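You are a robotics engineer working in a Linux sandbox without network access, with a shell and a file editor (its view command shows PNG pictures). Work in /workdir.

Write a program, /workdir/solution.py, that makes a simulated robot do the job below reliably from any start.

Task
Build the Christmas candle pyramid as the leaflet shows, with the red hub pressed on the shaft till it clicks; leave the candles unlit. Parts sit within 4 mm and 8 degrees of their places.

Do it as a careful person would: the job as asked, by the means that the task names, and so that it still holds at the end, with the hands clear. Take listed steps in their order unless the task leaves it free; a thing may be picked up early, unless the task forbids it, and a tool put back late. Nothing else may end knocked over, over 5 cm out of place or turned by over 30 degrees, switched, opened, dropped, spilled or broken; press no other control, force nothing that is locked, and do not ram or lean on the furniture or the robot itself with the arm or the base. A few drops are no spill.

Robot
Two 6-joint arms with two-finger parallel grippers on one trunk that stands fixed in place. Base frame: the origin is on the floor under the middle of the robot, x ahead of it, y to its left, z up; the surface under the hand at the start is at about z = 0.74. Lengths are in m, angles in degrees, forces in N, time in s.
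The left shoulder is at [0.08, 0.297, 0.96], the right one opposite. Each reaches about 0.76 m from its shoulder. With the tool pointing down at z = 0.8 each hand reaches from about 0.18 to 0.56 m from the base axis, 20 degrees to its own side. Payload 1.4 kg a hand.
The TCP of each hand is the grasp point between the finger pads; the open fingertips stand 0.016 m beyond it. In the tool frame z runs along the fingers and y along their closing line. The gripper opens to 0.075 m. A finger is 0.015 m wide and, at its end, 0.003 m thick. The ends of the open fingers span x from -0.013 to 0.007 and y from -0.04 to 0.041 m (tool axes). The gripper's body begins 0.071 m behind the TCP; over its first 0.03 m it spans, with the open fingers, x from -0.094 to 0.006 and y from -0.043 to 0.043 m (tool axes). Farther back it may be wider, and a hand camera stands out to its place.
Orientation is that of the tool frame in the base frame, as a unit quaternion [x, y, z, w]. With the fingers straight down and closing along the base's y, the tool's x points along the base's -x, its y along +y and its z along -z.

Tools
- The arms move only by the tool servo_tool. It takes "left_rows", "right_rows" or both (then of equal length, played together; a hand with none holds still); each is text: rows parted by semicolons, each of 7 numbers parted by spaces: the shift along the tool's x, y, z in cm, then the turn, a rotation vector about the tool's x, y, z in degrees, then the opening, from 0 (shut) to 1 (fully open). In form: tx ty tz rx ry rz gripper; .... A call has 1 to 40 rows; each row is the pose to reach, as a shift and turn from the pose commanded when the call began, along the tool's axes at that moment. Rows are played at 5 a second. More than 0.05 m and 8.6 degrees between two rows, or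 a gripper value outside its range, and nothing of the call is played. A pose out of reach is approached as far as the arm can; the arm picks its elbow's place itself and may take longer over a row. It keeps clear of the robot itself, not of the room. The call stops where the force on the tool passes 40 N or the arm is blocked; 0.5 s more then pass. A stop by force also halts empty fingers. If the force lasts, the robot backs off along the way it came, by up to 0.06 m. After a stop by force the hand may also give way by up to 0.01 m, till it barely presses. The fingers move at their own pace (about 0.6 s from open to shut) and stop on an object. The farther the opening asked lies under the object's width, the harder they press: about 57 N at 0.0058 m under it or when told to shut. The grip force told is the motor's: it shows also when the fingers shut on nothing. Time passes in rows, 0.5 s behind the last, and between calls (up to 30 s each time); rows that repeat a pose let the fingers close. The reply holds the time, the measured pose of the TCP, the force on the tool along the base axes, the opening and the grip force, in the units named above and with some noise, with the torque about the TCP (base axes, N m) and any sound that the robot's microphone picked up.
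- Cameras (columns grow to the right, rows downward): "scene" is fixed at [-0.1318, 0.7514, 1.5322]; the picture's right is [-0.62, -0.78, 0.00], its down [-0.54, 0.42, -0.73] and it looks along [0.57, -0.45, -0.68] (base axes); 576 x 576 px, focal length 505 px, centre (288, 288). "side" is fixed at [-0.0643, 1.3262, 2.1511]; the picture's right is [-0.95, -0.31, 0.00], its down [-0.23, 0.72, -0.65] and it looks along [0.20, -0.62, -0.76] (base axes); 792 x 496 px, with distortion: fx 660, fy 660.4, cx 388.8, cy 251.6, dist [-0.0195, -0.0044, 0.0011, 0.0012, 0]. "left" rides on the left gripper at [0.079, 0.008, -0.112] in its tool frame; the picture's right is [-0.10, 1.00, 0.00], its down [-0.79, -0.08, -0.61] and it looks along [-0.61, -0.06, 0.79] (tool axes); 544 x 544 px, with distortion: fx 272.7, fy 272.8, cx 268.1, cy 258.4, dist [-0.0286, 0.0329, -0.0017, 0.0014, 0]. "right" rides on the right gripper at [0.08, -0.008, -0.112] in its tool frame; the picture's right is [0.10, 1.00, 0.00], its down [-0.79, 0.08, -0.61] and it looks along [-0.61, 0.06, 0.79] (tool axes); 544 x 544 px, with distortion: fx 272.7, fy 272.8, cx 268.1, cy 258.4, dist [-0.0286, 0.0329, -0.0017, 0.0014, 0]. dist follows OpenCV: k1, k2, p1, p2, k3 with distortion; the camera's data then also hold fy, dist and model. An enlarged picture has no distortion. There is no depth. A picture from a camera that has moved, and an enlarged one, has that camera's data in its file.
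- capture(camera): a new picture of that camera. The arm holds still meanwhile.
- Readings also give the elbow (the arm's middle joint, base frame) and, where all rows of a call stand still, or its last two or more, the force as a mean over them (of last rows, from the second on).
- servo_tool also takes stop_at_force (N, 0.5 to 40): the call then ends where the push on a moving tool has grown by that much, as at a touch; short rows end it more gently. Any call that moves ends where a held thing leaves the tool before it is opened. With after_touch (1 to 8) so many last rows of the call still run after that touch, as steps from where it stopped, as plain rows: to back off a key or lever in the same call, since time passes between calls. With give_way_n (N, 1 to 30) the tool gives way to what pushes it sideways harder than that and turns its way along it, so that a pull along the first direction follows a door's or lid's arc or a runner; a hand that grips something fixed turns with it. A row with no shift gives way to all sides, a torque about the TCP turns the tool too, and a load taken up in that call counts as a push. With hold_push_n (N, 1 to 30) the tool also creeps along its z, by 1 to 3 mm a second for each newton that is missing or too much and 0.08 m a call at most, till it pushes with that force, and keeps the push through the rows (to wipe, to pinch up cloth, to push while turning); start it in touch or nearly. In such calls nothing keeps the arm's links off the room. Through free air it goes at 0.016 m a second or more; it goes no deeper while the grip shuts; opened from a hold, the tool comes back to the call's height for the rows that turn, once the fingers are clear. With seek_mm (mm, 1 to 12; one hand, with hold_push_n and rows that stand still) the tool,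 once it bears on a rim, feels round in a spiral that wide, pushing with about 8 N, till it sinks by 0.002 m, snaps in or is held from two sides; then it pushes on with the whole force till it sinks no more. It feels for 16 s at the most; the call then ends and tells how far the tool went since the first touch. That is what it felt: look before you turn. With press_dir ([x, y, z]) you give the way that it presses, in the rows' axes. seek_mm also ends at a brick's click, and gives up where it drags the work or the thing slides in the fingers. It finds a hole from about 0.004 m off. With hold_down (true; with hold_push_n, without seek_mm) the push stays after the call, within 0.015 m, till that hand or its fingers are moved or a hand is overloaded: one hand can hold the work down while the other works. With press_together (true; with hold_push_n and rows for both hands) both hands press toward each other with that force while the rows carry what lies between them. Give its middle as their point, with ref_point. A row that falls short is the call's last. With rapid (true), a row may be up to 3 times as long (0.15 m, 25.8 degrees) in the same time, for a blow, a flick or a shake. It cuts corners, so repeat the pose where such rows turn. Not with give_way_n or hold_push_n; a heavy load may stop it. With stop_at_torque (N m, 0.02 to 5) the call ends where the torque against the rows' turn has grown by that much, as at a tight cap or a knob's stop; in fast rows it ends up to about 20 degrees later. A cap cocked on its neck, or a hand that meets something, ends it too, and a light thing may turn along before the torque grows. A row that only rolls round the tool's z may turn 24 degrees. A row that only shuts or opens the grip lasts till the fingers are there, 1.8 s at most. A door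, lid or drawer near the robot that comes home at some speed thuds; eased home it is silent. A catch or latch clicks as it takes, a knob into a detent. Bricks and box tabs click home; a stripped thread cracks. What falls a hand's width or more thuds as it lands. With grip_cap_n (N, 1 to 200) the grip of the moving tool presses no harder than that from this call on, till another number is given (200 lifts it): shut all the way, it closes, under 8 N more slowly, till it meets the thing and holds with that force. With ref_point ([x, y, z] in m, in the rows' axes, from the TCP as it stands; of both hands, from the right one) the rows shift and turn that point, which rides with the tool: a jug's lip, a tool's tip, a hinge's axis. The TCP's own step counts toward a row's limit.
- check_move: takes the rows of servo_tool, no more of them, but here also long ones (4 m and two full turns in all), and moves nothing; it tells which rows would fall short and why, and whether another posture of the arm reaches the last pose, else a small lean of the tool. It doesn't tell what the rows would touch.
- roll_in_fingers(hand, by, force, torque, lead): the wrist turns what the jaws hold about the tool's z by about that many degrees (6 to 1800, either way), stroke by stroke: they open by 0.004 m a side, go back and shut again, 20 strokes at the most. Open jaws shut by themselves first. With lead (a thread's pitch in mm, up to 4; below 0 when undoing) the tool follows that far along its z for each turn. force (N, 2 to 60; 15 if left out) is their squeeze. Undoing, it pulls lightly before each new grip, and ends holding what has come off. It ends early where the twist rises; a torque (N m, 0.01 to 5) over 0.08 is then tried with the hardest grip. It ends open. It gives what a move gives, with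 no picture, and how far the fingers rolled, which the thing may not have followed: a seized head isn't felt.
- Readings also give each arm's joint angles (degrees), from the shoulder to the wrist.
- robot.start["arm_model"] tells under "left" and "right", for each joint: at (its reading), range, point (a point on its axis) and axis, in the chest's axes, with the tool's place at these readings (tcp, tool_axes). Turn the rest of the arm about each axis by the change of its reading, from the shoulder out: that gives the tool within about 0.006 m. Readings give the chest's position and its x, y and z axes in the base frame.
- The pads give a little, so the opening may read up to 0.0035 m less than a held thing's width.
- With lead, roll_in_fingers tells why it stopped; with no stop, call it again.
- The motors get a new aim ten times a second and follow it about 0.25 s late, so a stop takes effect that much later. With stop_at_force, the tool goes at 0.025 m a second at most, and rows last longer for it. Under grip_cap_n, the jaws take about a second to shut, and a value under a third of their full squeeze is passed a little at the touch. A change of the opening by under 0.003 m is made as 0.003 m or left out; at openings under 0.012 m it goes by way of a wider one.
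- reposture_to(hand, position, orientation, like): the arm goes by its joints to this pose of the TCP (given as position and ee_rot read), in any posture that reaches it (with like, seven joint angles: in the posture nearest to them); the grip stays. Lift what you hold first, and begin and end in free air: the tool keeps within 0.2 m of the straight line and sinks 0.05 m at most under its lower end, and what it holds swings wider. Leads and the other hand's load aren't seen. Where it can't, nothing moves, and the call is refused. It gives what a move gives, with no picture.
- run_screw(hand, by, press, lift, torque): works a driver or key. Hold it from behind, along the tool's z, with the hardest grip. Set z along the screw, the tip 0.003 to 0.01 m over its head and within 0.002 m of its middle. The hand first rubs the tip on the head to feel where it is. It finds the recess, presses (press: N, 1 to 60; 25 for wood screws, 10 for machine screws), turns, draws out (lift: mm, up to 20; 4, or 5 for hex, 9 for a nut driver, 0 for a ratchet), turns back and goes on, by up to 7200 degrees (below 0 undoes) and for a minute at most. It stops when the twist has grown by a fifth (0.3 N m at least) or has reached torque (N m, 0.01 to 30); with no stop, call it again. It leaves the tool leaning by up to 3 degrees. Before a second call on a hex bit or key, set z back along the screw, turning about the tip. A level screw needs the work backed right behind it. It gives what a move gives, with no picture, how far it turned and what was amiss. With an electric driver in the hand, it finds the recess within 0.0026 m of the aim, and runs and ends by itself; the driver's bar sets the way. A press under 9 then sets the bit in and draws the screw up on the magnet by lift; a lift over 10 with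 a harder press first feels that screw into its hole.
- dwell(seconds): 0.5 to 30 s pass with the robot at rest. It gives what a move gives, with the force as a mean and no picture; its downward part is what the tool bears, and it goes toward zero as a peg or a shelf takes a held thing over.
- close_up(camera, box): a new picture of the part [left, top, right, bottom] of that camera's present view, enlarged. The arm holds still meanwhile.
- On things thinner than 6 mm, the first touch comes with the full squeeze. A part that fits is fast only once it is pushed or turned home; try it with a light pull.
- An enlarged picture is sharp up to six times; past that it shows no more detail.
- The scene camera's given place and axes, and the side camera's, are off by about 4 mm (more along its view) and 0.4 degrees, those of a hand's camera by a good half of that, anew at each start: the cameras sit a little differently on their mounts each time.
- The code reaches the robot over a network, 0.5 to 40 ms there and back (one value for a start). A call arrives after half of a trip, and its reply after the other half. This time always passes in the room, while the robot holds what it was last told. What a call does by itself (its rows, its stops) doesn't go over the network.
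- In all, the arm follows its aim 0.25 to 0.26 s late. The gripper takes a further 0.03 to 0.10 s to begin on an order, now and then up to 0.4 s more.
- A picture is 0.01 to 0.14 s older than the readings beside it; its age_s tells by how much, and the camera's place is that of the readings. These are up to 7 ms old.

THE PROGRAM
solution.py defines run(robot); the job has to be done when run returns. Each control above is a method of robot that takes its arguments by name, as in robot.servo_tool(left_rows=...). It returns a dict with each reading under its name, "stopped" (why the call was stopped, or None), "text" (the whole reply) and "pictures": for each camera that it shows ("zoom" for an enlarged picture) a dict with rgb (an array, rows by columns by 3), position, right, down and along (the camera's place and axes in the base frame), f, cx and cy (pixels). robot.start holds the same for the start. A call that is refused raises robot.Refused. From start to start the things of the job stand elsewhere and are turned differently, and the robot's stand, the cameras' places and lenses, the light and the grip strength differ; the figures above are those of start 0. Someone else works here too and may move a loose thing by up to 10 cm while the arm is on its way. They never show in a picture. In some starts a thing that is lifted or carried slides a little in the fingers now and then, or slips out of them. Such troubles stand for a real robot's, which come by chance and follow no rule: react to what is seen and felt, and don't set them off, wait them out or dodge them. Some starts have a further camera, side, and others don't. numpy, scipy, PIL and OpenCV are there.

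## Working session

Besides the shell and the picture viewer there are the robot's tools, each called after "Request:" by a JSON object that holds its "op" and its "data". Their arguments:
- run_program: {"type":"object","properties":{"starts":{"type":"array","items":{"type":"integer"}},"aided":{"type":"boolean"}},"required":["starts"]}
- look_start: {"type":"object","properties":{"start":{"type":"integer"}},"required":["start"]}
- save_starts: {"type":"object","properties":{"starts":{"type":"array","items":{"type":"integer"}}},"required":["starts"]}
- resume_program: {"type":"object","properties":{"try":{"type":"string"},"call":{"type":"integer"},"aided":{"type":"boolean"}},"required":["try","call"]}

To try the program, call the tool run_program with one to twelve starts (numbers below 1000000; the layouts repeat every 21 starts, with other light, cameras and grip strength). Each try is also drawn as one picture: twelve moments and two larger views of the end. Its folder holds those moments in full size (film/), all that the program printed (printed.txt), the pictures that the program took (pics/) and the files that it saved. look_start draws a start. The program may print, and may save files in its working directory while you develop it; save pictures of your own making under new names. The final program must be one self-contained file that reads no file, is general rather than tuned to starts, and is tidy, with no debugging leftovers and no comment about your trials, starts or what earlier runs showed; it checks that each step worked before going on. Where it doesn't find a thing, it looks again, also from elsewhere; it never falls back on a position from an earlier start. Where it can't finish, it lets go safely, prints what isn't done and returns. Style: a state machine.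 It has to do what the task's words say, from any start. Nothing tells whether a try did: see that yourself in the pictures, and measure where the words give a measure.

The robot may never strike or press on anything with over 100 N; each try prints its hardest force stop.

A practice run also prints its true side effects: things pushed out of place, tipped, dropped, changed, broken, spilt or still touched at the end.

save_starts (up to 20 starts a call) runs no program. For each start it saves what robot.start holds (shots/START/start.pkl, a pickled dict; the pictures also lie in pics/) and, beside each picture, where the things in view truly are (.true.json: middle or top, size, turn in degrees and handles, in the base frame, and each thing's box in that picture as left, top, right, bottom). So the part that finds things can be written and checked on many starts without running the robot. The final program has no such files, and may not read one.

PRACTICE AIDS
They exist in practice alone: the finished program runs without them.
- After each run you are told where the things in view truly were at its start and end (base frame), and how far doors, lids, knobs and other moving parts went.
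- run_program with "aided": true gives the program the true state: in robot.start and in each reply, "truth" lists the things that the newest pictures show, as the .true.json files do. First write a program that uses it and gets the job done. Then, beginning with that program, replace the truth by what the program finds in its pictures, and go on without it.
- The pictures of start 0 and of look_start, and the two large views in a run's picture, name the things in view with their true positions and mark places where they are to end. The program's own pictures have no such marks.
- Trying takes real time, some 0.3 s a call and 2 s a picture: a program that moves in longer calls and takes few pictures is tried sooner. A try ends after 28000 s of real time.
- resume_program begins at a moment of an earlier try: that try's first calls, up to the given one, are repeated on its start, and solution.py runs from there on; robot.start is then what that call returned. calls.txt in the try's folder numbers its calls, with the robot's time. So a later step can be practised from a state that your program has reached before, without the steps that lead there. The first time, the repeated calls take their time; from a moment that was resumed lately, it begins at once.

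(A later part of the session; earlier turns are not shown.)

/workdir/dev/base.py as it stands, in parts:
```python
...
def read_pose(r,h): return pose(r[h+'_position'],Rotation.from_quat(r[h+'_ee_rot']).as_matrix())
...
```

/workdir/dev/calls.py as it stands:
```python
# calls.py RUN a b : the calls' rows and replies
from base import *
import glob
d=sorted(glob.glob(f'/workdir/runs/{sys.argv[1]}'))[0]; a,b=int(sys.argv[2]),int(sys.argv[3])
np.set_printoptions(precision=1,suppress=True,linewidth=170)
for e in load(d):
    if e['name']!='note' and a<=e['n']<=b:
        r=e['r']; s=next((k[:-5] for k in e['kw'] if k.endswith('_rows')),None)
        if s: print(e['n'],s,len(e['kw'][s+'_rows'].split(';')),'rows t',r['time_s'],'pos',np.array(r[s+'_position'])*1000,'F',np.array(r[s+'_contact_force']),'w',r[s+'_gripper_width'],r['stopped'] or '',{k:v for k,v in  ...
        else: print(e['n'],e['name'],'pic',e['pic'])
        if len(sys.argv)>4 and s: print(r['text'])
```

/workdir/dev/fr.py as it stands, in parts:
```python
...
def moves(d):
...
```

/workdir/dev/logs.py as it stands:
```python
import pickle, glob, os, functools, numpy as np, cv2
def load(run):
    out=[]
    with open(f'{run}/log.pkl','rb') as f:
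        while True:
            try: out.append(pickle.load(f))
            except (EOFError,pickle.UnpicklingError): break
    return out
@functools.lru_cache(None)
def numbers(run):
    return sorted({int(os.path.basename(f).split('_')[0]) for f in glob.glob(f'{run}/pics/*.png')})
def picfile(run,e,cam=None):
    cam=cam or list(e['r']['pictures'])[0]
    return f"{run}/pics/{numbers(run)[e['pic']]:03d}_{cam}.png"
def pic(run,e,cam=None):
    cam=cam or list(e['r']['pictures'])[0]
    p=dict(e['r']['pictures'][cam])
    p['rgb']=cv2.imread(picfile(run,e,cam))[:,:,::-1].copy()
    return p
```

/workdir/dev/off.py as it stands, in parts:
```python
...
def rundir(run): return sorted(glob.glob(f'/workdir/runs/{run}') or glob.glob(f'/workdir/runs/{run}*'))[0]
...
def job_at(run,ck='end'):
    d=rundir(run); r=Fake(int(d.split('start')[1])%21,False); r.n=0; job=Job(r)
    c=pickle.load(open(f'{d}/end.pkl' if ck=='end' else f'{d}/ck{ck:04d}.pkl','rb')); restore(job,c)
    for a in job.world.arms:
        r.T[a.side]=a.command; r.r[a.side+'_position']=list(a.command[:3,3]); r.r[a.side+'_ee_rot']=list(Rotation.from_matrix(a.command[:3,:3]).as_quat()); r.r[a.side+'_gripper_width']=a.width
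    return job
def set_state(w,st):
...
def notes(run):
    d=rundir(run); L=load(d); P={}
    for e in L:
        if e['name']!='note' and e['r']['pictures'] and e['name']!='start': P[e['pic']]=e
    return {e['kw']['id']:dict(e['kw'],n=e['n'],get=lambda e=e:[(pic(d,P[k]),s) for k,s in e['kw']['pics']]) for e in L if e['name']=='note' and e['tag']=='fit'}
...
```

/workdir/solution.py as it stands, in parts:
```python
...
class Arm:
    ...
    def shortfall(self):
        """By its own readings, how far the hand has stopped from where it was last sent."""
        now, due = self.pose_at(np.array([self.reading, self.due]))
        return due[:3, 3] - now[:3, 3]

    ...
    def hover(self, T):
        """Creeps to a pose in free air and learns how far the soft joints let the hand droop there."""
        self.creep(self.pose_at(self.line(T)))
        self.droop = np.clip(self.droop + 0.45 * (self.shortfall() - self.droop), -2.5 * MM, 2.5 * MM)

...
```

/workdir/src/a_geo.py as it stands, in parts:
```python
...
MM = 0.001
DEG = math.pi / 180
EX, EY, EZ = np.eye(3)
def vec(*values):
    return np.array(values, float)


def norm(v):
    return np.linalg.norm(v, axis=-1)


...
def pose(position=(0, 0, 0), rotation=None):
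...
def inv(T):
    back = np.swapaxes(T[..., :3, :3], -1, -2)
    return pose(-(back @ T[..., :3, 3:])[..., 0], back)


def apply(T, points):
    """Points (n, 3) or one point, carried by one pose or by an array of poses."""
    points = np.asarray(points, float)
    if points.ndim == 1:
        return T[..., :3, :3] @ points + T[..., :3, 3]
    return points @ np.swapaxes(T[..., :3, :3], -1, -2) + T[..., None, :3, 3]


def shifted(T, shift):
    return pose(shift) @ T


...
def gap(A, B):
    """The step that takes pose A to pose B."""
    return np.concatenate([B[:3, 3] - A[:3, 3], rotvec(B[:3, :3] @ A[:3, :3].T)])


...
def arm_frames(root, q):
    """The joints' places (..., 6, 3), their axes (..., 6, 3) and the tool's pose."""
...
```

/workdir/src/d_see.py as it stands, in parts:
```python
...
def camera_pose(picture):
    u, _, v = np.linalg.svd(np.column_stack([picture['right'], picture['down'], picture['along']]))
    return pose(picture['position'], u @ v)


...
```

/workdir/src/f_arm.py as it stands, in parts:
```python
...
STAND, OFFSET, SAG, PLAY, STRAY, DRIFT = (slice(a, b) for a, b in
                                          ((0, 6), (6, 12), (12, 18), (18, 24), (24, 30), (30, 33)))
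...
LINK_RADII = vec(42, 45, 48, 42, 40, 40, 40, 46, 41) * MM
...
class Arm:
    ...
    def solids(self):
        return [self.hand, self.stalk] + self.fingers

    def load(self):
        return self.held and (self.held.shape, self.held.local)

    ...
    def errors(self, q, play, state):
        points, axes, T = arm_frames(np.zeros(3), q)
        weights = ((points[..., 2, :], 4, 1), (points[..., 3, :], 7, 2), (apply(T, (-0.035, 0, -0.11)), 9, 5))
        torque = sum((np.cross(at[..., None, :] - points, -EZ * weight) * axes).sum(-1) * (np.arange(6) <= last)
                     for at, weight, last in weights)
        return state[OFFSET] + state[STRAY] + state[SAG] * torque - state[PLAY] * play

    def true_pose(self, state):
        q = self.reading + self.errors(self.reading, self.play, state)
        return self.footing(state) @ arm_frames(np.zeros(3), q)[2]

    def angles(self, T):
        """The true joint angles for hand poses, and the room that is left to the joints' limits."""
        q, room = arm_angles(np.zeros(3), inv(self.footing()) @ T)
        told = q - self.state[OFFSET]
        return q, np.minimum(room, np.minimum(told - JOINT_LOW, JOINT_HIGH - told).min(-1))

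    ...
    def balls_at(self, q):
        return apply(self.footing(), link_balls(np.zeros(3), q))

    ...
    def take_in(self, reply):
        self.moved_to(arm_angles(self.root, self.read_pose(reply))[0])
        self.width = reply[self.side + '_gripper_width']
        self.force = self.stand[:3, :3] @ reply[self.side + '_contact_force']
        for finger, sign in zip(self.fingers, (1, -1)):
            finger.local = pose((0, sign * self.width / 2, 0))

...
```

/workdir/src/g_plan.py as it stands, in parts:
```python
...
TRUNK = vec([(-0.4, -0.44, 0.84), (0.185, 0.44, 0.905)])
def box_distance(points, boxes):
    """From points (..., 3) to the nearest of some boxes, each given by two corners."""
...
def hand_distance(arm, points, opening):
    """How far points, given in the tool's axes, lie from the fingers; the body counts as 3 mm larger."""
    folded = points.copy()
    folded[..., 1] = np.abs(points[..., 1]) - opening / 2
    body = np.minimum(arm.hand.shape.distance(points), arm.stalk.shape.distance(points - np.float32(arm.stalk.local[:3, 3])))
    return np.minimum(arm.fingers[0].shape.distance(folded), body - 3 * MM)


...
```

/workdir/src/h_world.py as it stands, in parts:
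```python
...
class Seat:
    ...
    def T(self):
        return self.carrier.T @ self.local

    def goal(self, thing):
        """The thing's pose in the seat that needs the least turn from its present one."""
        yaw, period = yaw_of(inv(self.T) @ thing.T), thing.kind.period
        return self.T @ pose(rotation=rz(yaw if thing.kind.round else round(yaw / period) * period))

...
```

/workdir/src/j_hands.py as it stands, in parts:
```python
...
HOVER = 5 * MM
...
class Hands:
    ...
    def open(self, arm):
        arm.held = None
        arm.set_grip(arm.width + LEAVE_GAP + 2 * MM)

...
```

```bash
cd /workdir/dev; cat > q.py <<'P'
from fr import *
D=pickle.load(open('/workdir/tmp/moves.pkl','rb'))
m=D['/workdir/runs/033_start7']['right']; root=vec(.06,-.3,.96); prev=None
for x in m:
    if 895<=x['n']<=975:
        A=arm_frames(root,x['Q'][-1])[2]; B=arm_frames(root,x['read'])[2]
        print(x['n'],'%2d'%(len(x['Q'])-1),'daim',(x['Q'][-1]-x['Q'][0])[:4]/DEG,'last',(x['Q'][-1]-x['Q'][-2])[:4]/DEG,'err',(x['Q'][-1]-x['read'])/DEG,'xyz',np.round(gap(B,A)[:3]*1000,1),'F',x['F'])
P
python3 q.py
```

```text
897  1 daim [-0.11  0.22  0.    0.01] last [-0.11  0.22  0.    0.01] err [ 0.05 -0.09  0.38 -0.55 -0.26 -0.32] xyz [-0.1 -0.3 -0.2] F [-2.8 -3.8  2.1]
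900  2 daim [0. 0. 0. 0.] last [0. 0. 0. 0.] err [-0.02 -0.14  0.55 -0.57 -0.17 -0.28] xyz [-0.4 -1.2 -0.7] F [-2.  -2.5  0.5]
901  6 daim [-0.06 -3.5  -2.24  5.99] last [-0.02 -0.58 -0.29  0.87] err [ 0.05 -0.35 -0.15  0.61 -0.12 -0.01] xyz [-0.3 -0.3  2.2] F [ 0.7  0.3 -2.4]
904  9 daim [-14.78  28.33 -51.22  26.08] last [ 0.2   5.42 -6.26  0.78] err [ 0.06  0.28 -0.33  0.44  0.32 -0.03] xyz [-1.5  0.8 -1.4] F [-7.6 -5.4 -0.4]
910  4 daim [ 0.81  3.08 -4.5   3.74] last [ 0.2   0.77 -1.13  0.94] err [-0.03  0.42 -0.53  0.56 -0.07  0.18] xyz [ 0.1 -0.6 -2.1] F [-6.6 -4.7  0.6]
914  1 daim [-0.26  0.21 -0.09  0.08] last [-0.26  0.21 -0.09  0.08] err [-0.03  0.26 -0.43  0.6  -0.17  0.17] xyz [ 0.1 -1.1 -1.2] F [1.2 0.3 0.6]
918  1 daim [-0.18 -0.02 -0.32  0.42] last [-0.18 -0.02 -0.32  0.42] err [ 0.    0.23 -0.58  0.64  0.06  0.19] xyz [-0.1  0.   0.1] F [-3.  -1.9 -0.5]
922 10 daim [ 0.14  0.56  0.66 -1.75] last [ 0.11 -0.52  0.99 -0.87] err [-0.03 -0.4   1.25 -1.01 -0.26 -0.13] xyz [-0.4 -1.5 -1.9] F [-6.2 -5.1  0.1]
926  4 daim [-0.09  0.13 -3.37  3.28] last [-0.02  0.03 -0.84  0.82] err [-0.07 -0.02 -0.12  0.28  0.16  0.03] xyz [-0.2 -0.5  0.5] F [-2.7 -0.8 -0.9]
927  2 daim [ 0.04 -0.71  2.62 -1.94] last [ 0.02 -0.36  1.31 -0.97] err [-0.04 -0.66  0.86 -0.84 -0.07  0.33] xyz [ 1.1 -0.2  3. ] F [ 4.9  3.1 -1.2]
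931 12 daim [ 0.01  0.5   0.64 -0.89] last [-0.41  0.27 -0.54  0.71] err [ 0.02  0.07 -0.06 -0.01 -0.18  0.28] xyz [ 0.5 -0.1 -0.5] F [4.1 3.2 2.8]
935  4 daim [-0.12 -0.55 -2.15  2.63] last [-0.03 -0.14 -0.54  0.66] err [-0.08 -0.25  0.09  0.09  0.19  0.03] xyz [-0.  -0.4  1.9] F [-0.3  0.6 -2. ]
936  2 daim [ 0.08 -0.17  1.67 -1.76] last [ 0.04 -0.09  0.84 -0.88] err [-0.07 -0.31  0.09 -0.26 -0.05  0.29] xyz [ 1.7 -0.   3.1] F [ 7.2  4.2 -0.7]
940 14 daim [ 0.2   0.63  0.42 -0.8 ] last [ 0.42  0.42 -0.79  0.29] err [-0.06  0.07 -0.09  0.36 -0.14 -0.14] xyz [-0.2 -1.3 -1. ] F [-7.9 -5.6 -0.7]
944  4 daim [ 0.04 -0.35 -2.38  2.43] last [ 0.01 -0.09 -0.6   0.61] err [-0.01 -0.26  0.02  0.25 -0.03 -0.03] xyz [-0.3 -0.4  2.1] F [-2.4 -2.4 -0.9]
945  2 daim [-0.23 -0.26  1.72 -1.36] last [-0.12 -0.13  0.86 -0.68] err [-0.07 -0.36  0.15 -0.46  0.17  0.37] xyz [1.8 0.7 3.8] F [ 7.2  5.1 -0.1]
949 17 daim [ 0.04  0.64  0.49 -1.24] last [ 0.01 -0.99  1.89 -1.28] err [ 0.04 -0.57  0.97 -0.34 -0.46 -0.18] xyz [-1.1 -1.7  0.1] F [7.4 3.8 0.5]
953  4 daim [-0.33  0.4  -3.79  3.41] last [-0.08  0.1  -0.95  0.85] err [-0.09 -0.31  0.84 -0.37  0.27  0.23] xyz [-1.2 -1.3 -1.3] F [-8.4 -4.6 -0.1]
954  2 daim [ 0.21 -0.99  3.15 -2.16] last [ 0.1  -0.5   1.58 -1.08] err [-0.04 -0.71  0.87 -0.84 -0.05  0.13] xyz [ 0.9 -0.1  3.5] F [ 8.5  5.5 -1.4]
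958  1 daim [ 0.25 -0.21  0.39 -0.36] last [ 0.25 -0.21  0.39 -0.36] err [ 0.02 -0.65  0.54 -0.48 -0.21 -0.32] xyz [0.6 0.1 4. ] F [-2.  -0.9 -0.7]
962 21 daim [-0.2   0.82  0.38 -0.65] last [-0.25  0.31 -0.59  0.52] err [-0.1   0.    0.05  0.54 -0.    0.25] xyz [-0.8 -2.2 -1.4] F [-6.  -4.4 -0.2]
966  4 daim [ 0.14 -0.41 -2.22  2.  ] last [ 0.04 -0.1  -0.55  0.5 ] err [-0.14 -0.25  0.56 -0.09  0.2   0.17] xyz [-0.7 -1.8 -0.7] F [-5.9 -5.1  0. ]
967  2 daim [-0.18 -0.32  1.69 -1.01] last [-0.09 -0.16  0.85 -0.5 ] err [ 0.02 -0.4   0.22 -0.14 -0.18  0.3 ] xyz [ 0.8 -0.1  2.9] F [ 8.9  6.  -1. ]
971 23 daim [ 0.13  0.55  0.85 -1.23] last [ 0.28  0.13 -0.24  0.05] err [ 0.19 -0.18  0.26  0.28 -0.69 -0.23] xyz [-1.5 -0.9 -0.8] F [-5.9 -5.   0.8]
975  4 daim [-0.4  -0.45 -2.1   2.06] last [-0.1  -0.11 -0.52  0.52] err [ 0.01 -0.46  0.84 -0.46 -0.01  0.1 ] xyz [-0.9 -0.7  0.3] F [-2.2 -0.9  0.5]
```

```bash
cd /workdir; awk "/== put call 298 /{p=1} p" runs/033_start1/dev.txt | sed -n 8,40p | cut -c1-135
```

```text
     look 80 tray 0.91/502 | r  -0.1  -0.3   0.3   0.2   0.1  -0.0 m3 | l  -0.1   0.1   0.0   0.0  -0.0  -0.0 m0
       pillar    0.86/379  -0.1   0.1   0.1  -0.0  -0.0  -0.0 | sd   0.3   0.2   0.3   0.1   0.3   2.2
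       base      0.95/537   0.1   0.0  -0.0  -0.0  -0.0  -0.0 | sd   0.1   0.2   0.0   0.0   0.0   0.1
   at [-2.85 -3.48 -5.87] [-0.69  0.04  0.  ] short [-2.88 -1.85 -0.69] [1.29 0.81 0.41]
     look 81 tray 0.90/491 | r   0.8  -0.5  -0.2   0.1  -0.0  -0.1 m4 | l  -0.1   0.1  -0.0   0.0  -0.0   0.0 m0
       pillar    0.86/378   0.1  -0.0  -0.2   0.0  -0.0   0.0 | sd   0.3   0.2   0.3   0.1   0.3   2.2
       base      0.95/538  -0.0   0.1  -0.0  -0.0  -0.0   0.0 | sd   0.1   0.2   0.0   0.0   0.0   0.1
   at [-3.1  -2.54 -5.8 ] [-0.3   0.15  0.  ] short [-2.22 -2.35 -0.98] [-3.67 -3.33 -1.22]
     look 82 tray 0.90/488 | r  -0.1  -0.4  -0.2   0.0   0.1  -0.0 m1 | l  -0.1   0.1   0.0   0.0  -0.0  -0.0 m0
       pillar    0.86/382   0.0  -0.0  -0.1  -0.0  -0.0   0.0 | sd   0.3   0.2   0.3   0.1   0.3   2.2
       base      0.95/534  -0.0  -0.0  -0.0  -0.0  -0.0  -0.0 | sd   0.1   0.2   0.0   0.0   0.0   0.1
   at [-2.62 -2.43 -4.97] [-0.32  0.01  0.  ] short [-2.9  -2.06 -0.56] [1.7  0.41 0.11]
     look 83 tray 0.90/472 | r  -0.1  -0.1   0.6   0.1   0.0   0.1 m1 | l  -0.1  -0.0   0.1  -0.0  -0.0  -0.0 m0
       pillar    0.86/379  -0.9   0.1  -0.1  -0.0  -0.4   0.0 | sd   0.3   0.2   0.3   0.1   0.3   2.3
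       base      0.95/534   0.0  -0.1  -0.0  -0.0  -0.0  -0.0 | sd   0.1   0.2   0.0   0.0   0.0   0.1
   at [-2.24 -1.95 -0.59] [-0.5  -0.03  0.  ] short [-2.45 -1.14 -3.62] [-2.12 -2.89  3.69]
     look 84 tray 0.91/483 | r  -0.2  -0.5  -0.6   0.0   0.1  -0.0 m2 | l  -0.1   0.0   0.0   0.0   0.0  -0.0 m0
       pillar    0.85/378  -0.0   0.0   0.0  -0.0  -0.0   0.0 | sd   0.3   0.2   0.3   0.1   0.3   2.3
       base      0.96/540   0.0   0.1  -0.0  -0.0  -0.0   0.0 | sd   0.1   0.2   0.0   0.0   0.0   0.1
   at [-0.95 -0.85 -2.7 ] [-0.16 -0.2   0.  ] short [-2.09 -0.85  1.5 ] [4.67 4.13 0.72]
     look 85 tray 0.91/476 | r  -1.0   1.0   0.7   0.2   0.1   0.2 m4 | l  -0.1  -0.1   0.1  -0.0   0.0  -0.0 m1
       pillar    0.85/379  -0.1   0.0  -0.1  -0.0  -0.1   0.0 | sd   0.3   0.2   0.3   0.1   0.3   2.3
       base      0.96/530   0.0  -0.1  -0.0   0.0  -0.0  -0.0 | sd   0.1   0.2   0.0   0.0   0.0   0.1
   at [-2.74 -2.84 -0.61] [-0.33  0.12  0.  ] short [-2.82 -1.33 -2.71] [-3.02 -1.3   2.88]
     look 86 tray 0.91/493 | r  -0.2  -0.6  -0.3   0.0   0.1  -0.0 m1 | l  -0.1   0.0   0.0   0.0   0.0  -0.0 m0
       pillar    0.86/375  -0.0   0.0   0.0  -0.0  -0.0  -0.0 | sd   0.3   0.2   0.3   0.1   0.3   2.4
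       base      0.95/541  -0.0   0.1  -0.0  -0.0  -0.0   0.0 | sd   0.1   0.2   0.0   0.0   0.0   0.1
   at [-2.64 -1.91 -5.47] [-0.1   0.09  0.  ] short [-2.75 -1.81  0.02] [2.18 2.92 0.61]
     look 87 tray 0.91/492 | r   0.0  -0.3   0.1   0.0   0.0  -0.0 m1 | l  -0.1   0.0   0.0  -0.0   0.0  -0.0 m0
       pillar    0.85/375   0.0  -0.0   0.0   0.0  -0.0   0.0 | sd   0.3   0.2   0.3   0.1   0.3   2.4
       base      0.95/541  -0.0   0.0  -0.0  -0.0  -0.0   0.0 | sd   0.1   0.2   0.0   0.0   0.0   0.1
   at [-2.93 -2.17 -5.13] [-0.16  0.12  0.  ] short [-2.69 -1.8   0.66] [2.98 2.52 0.21]
     look 88 tray 0.91/485 | r  -0.1  -0.1  -0.5   0.0   0.1   0.0 m1 | l  -0.1  -0.0   0.0   0.0   0.0  -0.0 m0
```

```bash
cd /workdir/dev; cat > q.py <<'P'
from off import *
job=job_at('033_start1',43); w=job.world; N=notes('033_start1')
a=w.arms[1]
for i in range(79,90):
    s=N[i]['after']; d=s['arms'][1]; set_state(w,s); t=a.held
    A,B=arm_frames(a.root,np.array([d['cmd'],d['read']]))[2]
    print(i,'cmd',A[:3,3]*1000,'read',B[:3,3]*1000,'T',d['T'][:3,3]*1000,'thing',t.T[:3,3]*1000,'err',(d['cmd']-d['read'])/DEG,'play',d['state'][PLAY]/DEG if i==80 else '')
P
python3 q.py
```

```text
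79 cmd [421.65 -43.08 908.9 ] read [424.24 -41.15 910.25] T [-46.3  -53.2  159.77] thing [-50.78 -48.    36.14] err [ 0.07 -0.83  1.7  -0.86 -0.12  0.04] play 
80 cmd [422.82 -42.38 896.5 ] read [425.11 -40.52 897.67] T [-44.84 -53.27 147.46] thing [-48.72 -48.17  23.73] err [ 0.2  -0.39  0.98 -0.31 -0.51 -0.28] play [ 0.08  0.03 -0.    0.01 -0.02  0.01]
81 cmd [421.98 -42.33 896.71] read [424.04 -39.76 897.77] T [-44.91 -53.18 147.27] thing [-48.47 -48.98  23.66] err [ 0.03 -0.58  1.25 -0.53 -0.29 -0.34] play 
82 cmd [421.94 -41.72 896.55] read [424.13 -39.8  897.16] T [-45.13 -53.32 146.35] thing [-48.95 -49.12  22.83] err [ 0.13 -0.7   1.35 -0.63 -0.36 -0.07] play 
83 cmd [421.88 -41.63 888.42] read [423.71 -40.53 892.1 ] T [-45.43 -54.22 141.94] thing [-49.33 -49.66  18.44] err [ 0.08 -0.33  1.39 -1.04 -0.08 -0.31] play 
84 cmd [421.48 -41.67 896.76] read [422.99 -40.93 895.31] T [-46.34 -54.53 144.08] thing [-50.61 -50.72  20.55] err [ 0.2  -0.59  0.71 -0.32 -0.37 -0.52] play 
85 cmd [423.15 -41.91 890.16] read [424.91 -40.58 892.37] T [-45.29 -52.95 141.93] thing [-48.83 -48.84  18.45] err [ 0.06 -0.46  1.3  -0.79 -0.12  0.13] play 
86 cmd [421.77 -41.34 897.92] read [424.14 -39.85 898.02] T [-45.28 -53.28 146.8 ] thing [-48.9  -49.66  23.3 ] err [ 0.07 -0.7   1.19 -0.54 -0.05 -0.36] play 
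87 cmd [422.1  -40.98 898.02] read [424.3  -39.69 897.52] T [-45.11 -53.12 146.46] thing [-48.62 -49.38  22.96] err [ 0.07 -0.75  1.15 -0.46 -0.03  0.07] play 
88 cmd [421.65 -41.13 897.99] read [423.75 -40.58 897.5 ] T [-45.75 -53.81 145.97] thing [-49.55 -50.25  22.43] err [ 0.11 -0.66  0.98 -0.43  0.03  0.05] play 
89 cmd [420.61 -41.4  890.31] read [423.11 -39.7  892.71] T [-45.61 -53.91 141.94] thing [-48.71 -49.62  18.46] err [ 0.05  0.    0.52  0.06  0.01 -0.33] play 
```

```bash
cd /workdir/dev; cat > q.py <<'P'
from off import *
job=job_at('033_start1',298 if 0 else 43); w=job.world; N=notes('033_start1')
a=w.arms[1]; c=pickle.load(open(rundir('033_start1')+'/end.pkl','rb'))
s=N[80]['after']; d=s['arms'][1]; set_state(w,s); t=a.held
a.state=d['state']; a.reading=d['read']; a.command=arm_frames(a.root,d['cmd'])[2]
print('stand',(a.stand-d['stand'])[:3,3]*1000,'offs',a.state[OFFSET]/DEG,a.state[SAG]/DEG,a.state[STRAY]/DEG,'read',a.reading/DEG)
print('T',a.hand.T[:3,3]*1000,a.true_pose(a.state)[:3,3]*1000)
seat=min(job.steps[3].seats,key=lambda s:norm(s.T[:2,3]-t.T[:2,3]))
T=shifted(seat.goal(t),EZ*(seat.depth+HOVER))@inv(t.local); print('goal',T[:3,3]*1000)
for dr in (vec(0,0,0),vec(-1.3,-.83,0)):
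    q=a.angles(shifted(T,dr*MM))[0]; e=a.errors(q,a.play,a.state); print(q/DEG,e/DEG,a.errors(a.reading,a.play,a.state)/DEG,arm_frames(a.root,q-e)[2][:3,3]*1000)
P
python3 q.py; cat > q2.py <<'P'
from fr import *
D=pickle.load(open('/workdir/tmp/moves.pkl','rb'))
for k,M in D.items():
  for s,m in M.items():
    root=vec(.06,.3 if s=='left' else -.3,.96)
    m=[x for x in m if x['n']<800]
    A=arm_frames(root,np.array([x['Q'][-1] for x in m]))[2]; B=arm_frames(root,np.array([x['read'] for x in m]))[2]
    d=np.array([gap(b,a) for a,b in zip(A,B)])/vec(MM,MM,MM,DEG,DEG,DEG)
    print(k[-2:],s[0],np.median(d,0),1.48*np.median(np.abs(d-np.median(d,0)),0))
P
python3 q2.py
```

```text
stand [0. 0. 0.] offs [-0.04 -0.27  0.04  1.16 -0.5   1.89] [0.   0.07 0.05 0.12 0.38 0.05] [-0.01 -0.02  0.    0.02  0.14  0.07] read [ 40.53  38.97 -19.19 -21.57   1.34  92.24]
T [-44.84 -53.27 147.46] [-44.87 -52.97 146.93]
goal [-47.61 -55.28 146.63]
[ 40.64  38.71 -18.03 -20.42   0.67  94.03] [-0.03  0.21  0.25  1.19 -0.32  1.96] [-0.03  0.21  0.26  1.19 -0.32  1.96] [422.33 -42.83 897.29]
[ 40.67  38.32 -17.39 -20.67   0.67  94.  ] [-0.03  0.2   0.25  1.19 -0.32  1.96] [-0.03  0.21  0.26  1.19 -0.32  1.96] [421.03 -43.64 897.28]
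t0 l [ 0.19 -0.15  0.05  0.03  0.    0.11] [0.93 0.88 0.79 0.27 0.25 0.42]
t0 r [ 0.05  0.03  0.08  0.02  0.05 -0.04] [0.81 0.86 1.24 0.25 0.29 0.44]
t1 l [ 0.38  0.09 -0.7   0.01 -0.01 -0.16] [1.01 0.79 0.89 0.29 0.21 0.21]
t1 r [ 0.37 -0.21 -0.11 -0.01 -0.08  0.05] [0.94 0.76 1.4  0.21 0.29 0.28]
10 l [ 0.01 -0.15 -0.95  0.07 -0.03 -0.03] [0.82 1.04 1.53 0.36 0.31 0.29]
10 r [ 1.15 -0.28 -0.16  0.1  -0.18 -0.1 ] [1.04 0.9  1.04 0.25 0.25 0.32]
12 l [ 1.08 -0.27 -0.08  0.06  0.   -0.15] [1.17 0.95 1.3  0.24 0.28 0.28]
12 r [ 0.59 -0.29  0.07  0.04  0.05  0.  ] [1.12 0.96 1.09 0.27 0.26 0.42]
13 l [ 0.01 -0.61 -0.38 -0.09  0.1  -0.  ] [1.34 0.8  1.4  0.25 0.33 0.22]
13 r [ 0.33 -0.06  0.41  0.11 -0.12 -0.01] [1.21 0.94 1.27 0.32 0.3  0.36]
19 l [ 0.06 -0.1  -0.09 -0.01  0.03 -0.  ] [1.27 1.16 1.33 0.25 0.32 0.42]
19 r [ 1.11 -0.43  0.04  0.1  -0.17 -0.09] [1.6  1.21 1.16 0.25 0.31 0.4 ]
t2 l [-0.04 -0.16 -0.29 -0.04 -0.07 -0.06] [1.09 1.03 1.42 0.28 0.27 0.25]
t2 r [ 0.45  0.14 -0.14  0.06 -0.12 -0.1 ] [1.14 1.02 1.02 0.21 0.31 0.31]
t3 l [ 0.5   0.16 -0.   -0.02 -0.02 -0.04] [1.42 0.8  1.66 0.26 0.36 0.28]
t3 r [ 0.07  0.29 -0.6  -0.1   0.06  0.16] [0.95 1.1  1.81 0.4  0.26 0.41]
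t4 l [ 0.11  0.02  0.45  0.04  0.03 -0.06] [1.27 1.04 1.42 0.27 0.32 0.29]
t4 r [ 0.36 -0.21  0.61  0.13 -0.09 -0.02] [0.99 0.79 2.19 0.24 0.39 0.23]
t5 l [ 0.14 -0.08 -0.64  0.01  0.02 -0.09] [1.22 0.84 1.79 0.28 0.3  0.28]
t5 r [ 0.14  0.28 -0.25  0.06 -0.03 -0.07] [1.19 0.94 1.06 0.22 0.25 0.32]
t7 l [-0.19 -0.66 -0.39 -0.14  0.03 -0.01] [1.2  0.99 1.63 0.31 0.34 0.34]
t7 r [ 0.25  0.14 -0.03  0.07 -0.12 -0.18] [1.21 0.97 1.22 0.26 0.34 0.36]
t9 l [ 0.24 -0.21 -0.3  -0.08  0.06 -0.11] [1.06 1.12 1.52 0.34 0.24 0.3 ]
t9 r [ 0.62 -0.28  0.5   0.06 -0.07 -0.01] [1.38 0.96 1.26 0.25 0.25 0.27]
```

```bash
cd /workdir; grep -n "droop" solution.py | cut -c1-170; cd dev; cat >> q.py <<'P'
r=job.robot; r.T['right']=a.command
a.droop=vec(-1.3,-.83,0)*MM
a.send=lambda R:print('send',arm_frames(a.root,np.array(R))[2][:,:3,3]*1000,'due',arm_frames(a.root,a.due)[2][:3,3]*1000)
a.hover(T); print(a.droop*1000,a.shortfall()*1000)
P
python3 q.py | tail -n 3; python3 calls.py 033_start1 299 316
```

```text
1175:        self.grip, self.held, self.gain, self.strain, self.droop, self.clicks = 1.0, None, None, 0.0, np.zeros(3), 0
1332:        """Goes slowly through poses that lie close together, allowing for the droop, and pushes down."""
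1333:        q, room = self.angles(shifted(np.array(poses), self.droop))
1339:        """Creeps to a pose in free air and learns how far the soft joints let the hand droop there."""
1341:        self.droop = np.clip(self.droop + 0.45 * (self.shortfall() - self.droop), -2.5 * MM, 2.5 * MM)
1794:        arm.droop = np.zeros(3)
2240:                back, arm.droop = near - back, arm.droop * aimed
2413:            arm.droop, arm.command = np.zeros(3), arm.read_pose(reply) if stopped else arm.command
2786:_ARM='droop anchor state covariance command reading play mount lens grip gain due width'.split()
[ 40.67  38.32 -17.39 -20.67   0.67  94.  ] [-0.03  0.2   0.25  1.19 -0.32  1.96] [-0.03  0.21  0.26  1.19 -0.32  1.96] [421.03 -43.64 897.28]
send [[421.14 -42.86 897.44]] due [420.57 -42.96 897.51]
[-2.5  -1.57 -0.09] [-4.52 -2.47 -0.19]
299 right 40 rows t 332.8 pos [407.4 -50.2 927.6] F [-5.  -2.6 -2.4] w 0.0141  
300 right 1 rows t 333.5 pos [421.  -42.8 910.4] F [-5.5 -4.7 -1.6] w 0.0141  
301 left 18 rows t 337.7 pos [323.1  26.5 874.6] F [-1.5  3.4  2.6] w 0.0249  
302 capture pic 186
303 capture pic 187
304 close_up pic 188
305 close_up pic 189
306 right 4 rows t 339.5 pos [422.6 -41.9 897.9] F [1.3 0.8 0.4] w 0.0141  
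307 capture pic 190
308 close_up pic 191
309 close_up pic 192
310 right 1 rows t 340.5 pos [421.7 -41.2 897.8] F [-3.7 -3.3 -1.2] w 0.0141  
311 capture pic 193
312 close_up pic 194
313 close_up pic 195
314 right 1 rows t 341.5 pos [421.6 -41.3 897. ] F [1.7 0.4 0.1] w 0.0141  
315 capture pic 196
316 close_up pic 197
```

```bash
cd /workdir/dev; cat > q.py <<'P'
from base import *
L=load('/workdir/runs/033_start1'); s='right'
mount=inv(read_pose(L[0]['r'],s))@camera_pose(L[0]['r']['pictures'][s]); print(mount[:3,3]*1000)
u=vec(MM,MM,MM,DEG,DEG,DEG)
for e in L:
    if e['name']!='note' and (299<=e['n']<=322 or e['n']<0):
        r=e['r']; p=next(iter(r['pictures'].values()),None); cam=e['kw'].get('camera')
        print(e['n'],e['name'],cam,r.get('time_s'),np.array(r.get(s+'_position',[0]))*1000,(camera_pose(p)@inv(mount))[:3,3]*1000 if cam==s else '',p.get('age_s') if p else '')
print(L[400]['r'].keys() if 'r' in L[400] else L[401]['r'].keys())
P
python3 q.py
```

```text
[  78.55   -6.63 -112.25]
299 servo_tool None 332.8 [407.4 -50.2 927.6]  
300 servo_tool None 333.5 [421.  -42.8 910.4]  
301 servo_tool None 337.7 [421.6 -42.7 910.1]  
302 capture right None [0] [424.24 -41.15 910.25] 0.027
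303 capture left None [0]  0.032
304 close_up right None [0] [424.24 -41.15 910.25] 0.017
305 close_up left None [0]  0.045
306 servo_tool None 339.5 [422.6 -41.9 897.9]  
307 capture right None [0] [425.14 -40.5  897.76] 0.025
308 close_up right None [0] [425.11 -40.52 897.67] 0.031
309 close_up left None [0]  0.046
310 servo_tool None 340.5 [421.7 -41.2 897.8]  
311 capture right None [0] [424.04 -39.76 897.77] 0.042
312 close_up right None [0] [424.04 -39.76 897.77] 0.015
313 close_up left None [0]  0.019
314 servo_tool None 341.5 [421.6 -41.3 897. ]  
315 capture right None [0] [424.14 -39.8  897.16] 0.039
316 close_up right None [0] [424.13 -39.8  897.16] 0.045
317 close_up left None [0]  0.04
318 servo_tool None 344.3 [421.4 -42.1 891.9]  
319 capture right None [0] [423.72 -40.52 892.09] 0.04
320 close_up right None [0] [423.71 -40.53 892.1 ] 0.036
321 close_up left None [0]  0.041
322 servo_tool None 345.9 [423.7 -41.  902.9]  
dict_keys(['stopped', 'text', 'time_s', 'left_position', 'left_ee_rot', 'left_contact_force', 'left_wrist_torque', 'left_gripper_width', 'left_grip_force', 'left_joint angles', 'left_elbow', 'right_position', 'right_ee_rot', 'right_contact_force', 'right_wrist_torque', 'right_gripper_width', 'right_grip_force', 'right_joint angles', 'right_elbow', "right joints allow a turn about the tool's z of", 'chest position', 'chest axes', 'pictures'])
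```

```bash
cd /workdir/dev; cat > q.py <<'P'
from base import *
import glob
u=vec(MM,MM,MM,DEG,DEG,DEG)
for d in sorted(glob.glob('/workdir/runs/033*')):
  L=[e for e in load(d) if e['name']!='note']
  for s in ('left','right'):
    mount=inv(read_pose(L[0]['r'],s))@camera_pose(L[0]['r']['pictures'][s]); G=[]; X=[]
    for a,b in zip(L[1:],L[2:]):
        if a['name']=='servo_tool' and b['name']=='capture' and b['kw']['camera']==s:
            T=read_pose(a['r'],s); C=camera_pose(b['r']['pictures'][s]); G.append(gap(mount,inv(T)@C)/u); X.append(gap(T,C@inv(mount))/u)
    G=np.array(G); X=np.array(X); print(d[-2:],s[0],'tool',np.median(G,0),G.std(0),'| base',np.median(X,0)[:3],X.std(0)[:3])
P
python3 q.py
```

```text
t0 l tool [ 0.23  0.31  0.1  -0.05 -0.01  0.03] [0.74 0.74 0.22 0.06 0.05 0.05] | base [-0.37 -0.52 -0.16] [0.67 0.64 0.19]
t0 r tool [-0.43  0.84 -0.62  0.04  0.05 -0.07] [0.65 0.83 0.29 0.07 0.05 0.05] | base [-0.8  -0.28  0.49] [0.79 0.47 0.33]
t1 l tool [ 0.33 -0.45 -0.06  0.02  0.03  0.04] [0.87 0.61 0.44 0.06 0.06 0.05] | base [-0.26  0.64 -0.2 ] [0.89 0.67 0.47]
t1 r tool [ 0.52 -0.64  0.22  0.08 -0.05 -0.01] [0.86 1.14 0.55 0.06 0.06 0.05] | base [0.83 1.09 0.17] [1.19 0.82 0.55]
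10 l tool [ 0.06 -0.3  -0.62 -0.01  0.06  0.01] [0.71 0.65 0.34 0.07 0.07 0.05] | base [-0.66  0.5   0.15] [0.69 0.55 0.31]
10 r tool [-0.72 -0.24  0.47  0.09 -0.08  0.01] [0.75 0.61 0.42 0.07 0.06 0.04] | base [0.89 0.34 0.29] [0.83 0.69 0.5 ]
12 l tool [-0.37 -0.15 -0.53 -0.06 -0.01  0.15] [0.56 0.71 0.38 0.08 0.06 0.05] | base [-0.42 -0.19  0.61] [0.45 0.61 0.44]
12 r tool [-1.39  0.93 -0.47  0.08  0.03  0.03] [0.49 0.63 0.31 0.06 0.04 0.05] | base [-0.13  0.8   1.31] [0.51 0.67 0.53]
13 l tool [ 0.29 -0.06 -0.33  0.06  0.08  0.01] [0.79 1.03 0.37 0.06 0.06 0.05] | base [-0.14  0.43 -0.14] [1.22 0.68 0.45]
13 r tool [ 0.32 -0.41  0.57  0.02  0.01  0.01] [0.65 1.05 0.55 0.05 0.07 0.05] | base [ 0.82  0.11 -0.45] [0.77 0.86 0.5 ]
19 l tool [ 0.23 -0.52  0.05 -0.01 -0.01 -0.03] [0.98 0.61 0.41 0.05 0.05 0.04] | base [-0.26  0.19 -0.14] [0.89 0.77 0.26]
19 r tool [-0.75 -0.86  0.26 -0.01 -0.03  0.02] [0.86 0.78 0.55 0.05 0.04 0.05] | base [1.22 0.14 0.12] [1.15 0.85 0.27]
t2 l tool [ 0.56  0.25  0.15 -0.02 -0.04  0.1 ] [0.45 0.62 0.28 0.07 0.06 0.05] | base [ 0.13  0.11 -0.15] [0.57 0.61 0.41]
t2 r tool [ 0.38  0.32 -0.15  0.03 -0.06 -0.01] [0.65 0.45 0.25 0.06 0.06 0.05] | base [-0.25 -0.11  0.1 ] [0.53 0.64 0.18]
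t3 l tool [-0.08  0.28  0.26 -0.09 -0.01 -0.04] [0.9  0.9  0.43 0.07 0.06 0.05] | base [ 0.23 -0.27 -0.25] [1.06 1.1  0.28]
t3 r tool [-0.72  0.85 -0.63 -0.08  0.02 -0.11] [0.8  0.87 0.5  0.06 0.06 0.05] | base [-1.3   0.26  0.8 ] [1.14 0.83 0.69]
t4 l tool [ 0.59 -0.41 -0.31  0.07  0.02  0.02] [0.66 0.68 0.35 0.1  0.07 0.06] | base [-0.69  0.35  0.08] [0.9  0.92 0.29]
t4 r tool [-0.34 -0.86  0.73 -0.04 -0.03  0.08] [0.51 0.61 0.46 0.06 0.07 0.06] | base [ 1.28  0.27 -0.09] [0.76 0.48 0.28]
t5 l tool [-0.22 -0.03 -0.34  0.02  0.01  0.03] [0.76 0.7  0.31 0.06 0.06 0.05] | base [-0.46 -0.37  0.28] [0.5  0.61 0.28]
t5 r tool [-0.9   0.56 -0.53  0.05 -0.01 -0.03] [0.53 0.7  0.38 0.05 0.05 0.05] | base [-0.16  0.52  1.03] [0.68 0.74 0.57]
t7 l tool [-0.26 -0.38 -0.34  0.13  0.04 -0.01] [0.76 0.88 0.41 0.05 0.06 0.05] | base [-0.74  0.2   0.16] [0.9  0.82 0.36]
t7 r tool [-1.03 -1.04  0.72  0.05 -0.05  0.01] [0.59 0.58 0.42 0.06 0.05 0.05] | base [1.44 0.97 0.33] [0.71 0.68 0.22]
t9 l tool [-0.09  0.28  0.04  0.04  0.06  0.02] [0.63 0.67 0.24 0.08 0.07 0.05] | base [-0.04 -0.31 -0.09] [0.57 0.5  0.17]
t9 r tool [-0.11  0.6  -0.44  0.02 -0.07  0.01] [0.38 0.68 0.34 0.07 0.05 0.05] | base [-0.58  0.16  0.56] [0.62 0.38 0.37]
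```

```bash
cd /workdir/dev; cat > q.py <<'P'
from off import *
for run,n in (('033_start12',1011),('033_start7',1525),('033_start1',2010),('033_start2',98),('033_start2',142)):
    job=job_at(run,43); w=job.world; L={e['n']:e for e in load(rundir(run)) if e['name']!='note'}; r=L[n]['r']
    for a in w.arms:
        a.state[6:]=0; a.anchor=pose(a.root); a.state[:6]=0; a.take_in(r)
    print(run,n,[k for k in L[n]['kw']],[np.round(a.q/DEG) for a in w.arms],[a.hand.T[:3,3]*1000 for a in w.arms])
    l,rr=w.arms; B=[a.balls_at(a.q) for a in w.arms]
    d=norm(B[0][:,None]-B[1])-LINK_RADII[:,None]-LINK_RADII; print('  balls',d.min()*1000,np.unravel_index(d.argmin(),d.shape))
    for a,b,Bb in ((l,rr,B[1]),(rr,l,B[0])):
        for s,name in zip(a.solids(),('palm','stalk','f+','f-')):
            P=apply(s.T,s.shape.skin); d=norm(P[:,None]-Bb)-LINK_RADII; h=hand_distance(b,apply(inv(b.hand.T),P),b.width)
            if 'other' in r['text']: print('  ',a.side,name,'to balls %.0f (%d)'%(d.min()*1000,d.min(0).argmin()),'to hand %.0f'%(h.min()*1000),apply(inv(b.hand.T),P[h.argmin()])*1000)
            elif a.side+'_rows' in L[n]['kw']:
                Bo=a.balls_at(a.q); d=norm(P[:,None]-Bo[:3])-LINK_RADII[:3]; t=box_distance(P,TRUNK)
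                print('  ',a.side,name,'trunk %.0f'%(t.min()*1000),P[t.argmin()]*1000,'own upper arm %.0f'%(d.min()*1000),'root dist',norm(P-a.root).min()*1000,P[norm(P-a.root).argmin()]*1000)
P
python3 q.py
```

```text
033_start12 1011 ['right_rows'] [array([-66.,  59., -26., -28.,  57., -88.]), array([ 39.,  34., -23., -21., -19., -39.])] [array([399.6, -65.8, 890. ]), array([407.3, -52.4, 945.3])]
  balls 68.49432785854404 (np.int64(7), np.int64(1))
   left palm to balls 126 (0) to hand 17 [184.52 -83.37 -54.48]
   left stalk to balls 108 (7) to hand 5 [ 15.64 -50.48 -97.19]
   left f+ to balls 198 (8) to hand 17 [138.13 -47.1   63.49]
   left f- to balls 192 (8) to hand 17 [148.9  -22.25  54.32]
   right palm to balls 85 (7) to hand 6 [ 95.42  -1.52 -99.72]
   right stalk to balls 18 (6) to hand 17 [  76.85  -68.9  -170.67]
   right f+ to balls 114 (7) to hand 17 [173.07   0.28 -16.3 ]
   right f- to balls 92 (7) to hand 10 [ 91.05  -6.82 -89.78]
033_start7 1525 ['left_rows'] [array([-42.,  45.,  11., -49.,  43., -83.]), array([  33.,   28.,   62., -158.,   36.,   77.])] [array([430. , 157.4, 814.5]), array([374. , -21.3, 849.8])]
  balls 89.581990601076 (np.int64(7), np.int64(8))
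   left palm to balls 116 (8) to hand 17 [-106.32  -28.68    3.62]
   left stalk to balls 193 (8) to hand 17 [ -88.04 -141.48  110.01]
   left f+ to balls 227 (8) to hand 17 [-30.21  41.34  85.49]
   left f- to balls 233 (8) to hand 17 [-56.61  50.29  93.84]
   right palm to balls 29 (8) to hand 17 [-156.86   73.41 -346.47]
   right stalk to balls 87 (8) to hand 17 [-159.43  188.79 -238.96]
   right f+ to balls 24 (8) to hand 17 [-122.58   -5.84 -245.19]
   right f- to balls -5 (8) to hand 17 [ -86.53    6.7  -259.62]
033_start1 2010 ['left_rows'] [array([-43., -59.,  62., -63.,   4.,   3.]), array([ 16.,  60., -24., -27.,  61., -87.])] [array([234.3, 152.1, 985.7]), array([460.6, -13. , 885. ])]
  balls 374.71489496931844 (np.int64(8), np.int64(2))
   left palm trunk 1000 [ 107.59  218.77 1134.27] own upper arm 130 root dist 149.7391330088843 [ 114.84  245.39 1088.19]
   left stalk trunk 51 [120.27 269.12 955.95] own upper arm 121 root dist 66.16072304233083 [109.9  261.35 979.83]
   left f+ trunk 95 [243.04 169.24 980.61] own upper arm 213 root dist 171.43063116182958 [ 188.54  200.89 1015.16]
   left f- trunk 81 [228.95 129.37 973.53] own upper arm 215 root dist 172.7831780602042 [ 175.8   184.33 1015.37]
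033_start2 98 ['left_rows'] [array([-16., -36.,  60., -57.,   0., -11.]), array([-22., -14.,  17., -12.,   1.,  21.])] [array([265.3, 250.7, 905.6]), array([ 242.3, -384.9, 1019.9])]
  balls 483.62757017846906 (np.int64(7), np.int64(1))
   left palm trunk 51 [207.41 223.59 950.26] own upper arm 130 root dist 151.48704533654995 [196.52 236.02 974.69]
   left stalk trunk 42 [137.3  300.15 946.57] own upper arm 107 root dist 58.28407045368565 [117.32 308.73 954.08]
   left f+ trunk 76 [238.   289.73 959.98] own upper arm 210 root dist 174.94423057895966 [234.62 290.67 965.3 ]
   left f- trunk 39 [214.86 208.24 930.1 ] own upper arm 202 root dist 161.6266958050891 [206.11 230.94 957.72]
033_start2 142 ['left_rows'] [array([ -1., -33.,  50., -41.,   1.,  -8.]), array([-22., -14.,  17., -12.,   1.,  22.])] [array([246. , 305.8, 932. ]), array([ 241.6, -385.6, 1019.9])]
  balls 494.2814817642153 (np.int64(3), np.int64(2))
   left palm trunk 83 [207.83 262.86 984.73] own upper arm 135 root dist 149.35586741528218 [ 198.29  276.4  1011.24]
   left stalk trunk 1000 [ 108.3   312.04 1026.51] own upper arm 68 root dist 60.59220879176899 [  97.2   314.95 1005.43]
   left f+ trunk 66 [245.35 344.28 932.72] own upper arm 180 root dist 162.60219127327693 [214.32 335.49 996.95]
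   left f- trunk 54 [234.65 264.44 927.33] own upper arm 172 root dist 151.90217450977403 [206.5  277.14 993.01]
```

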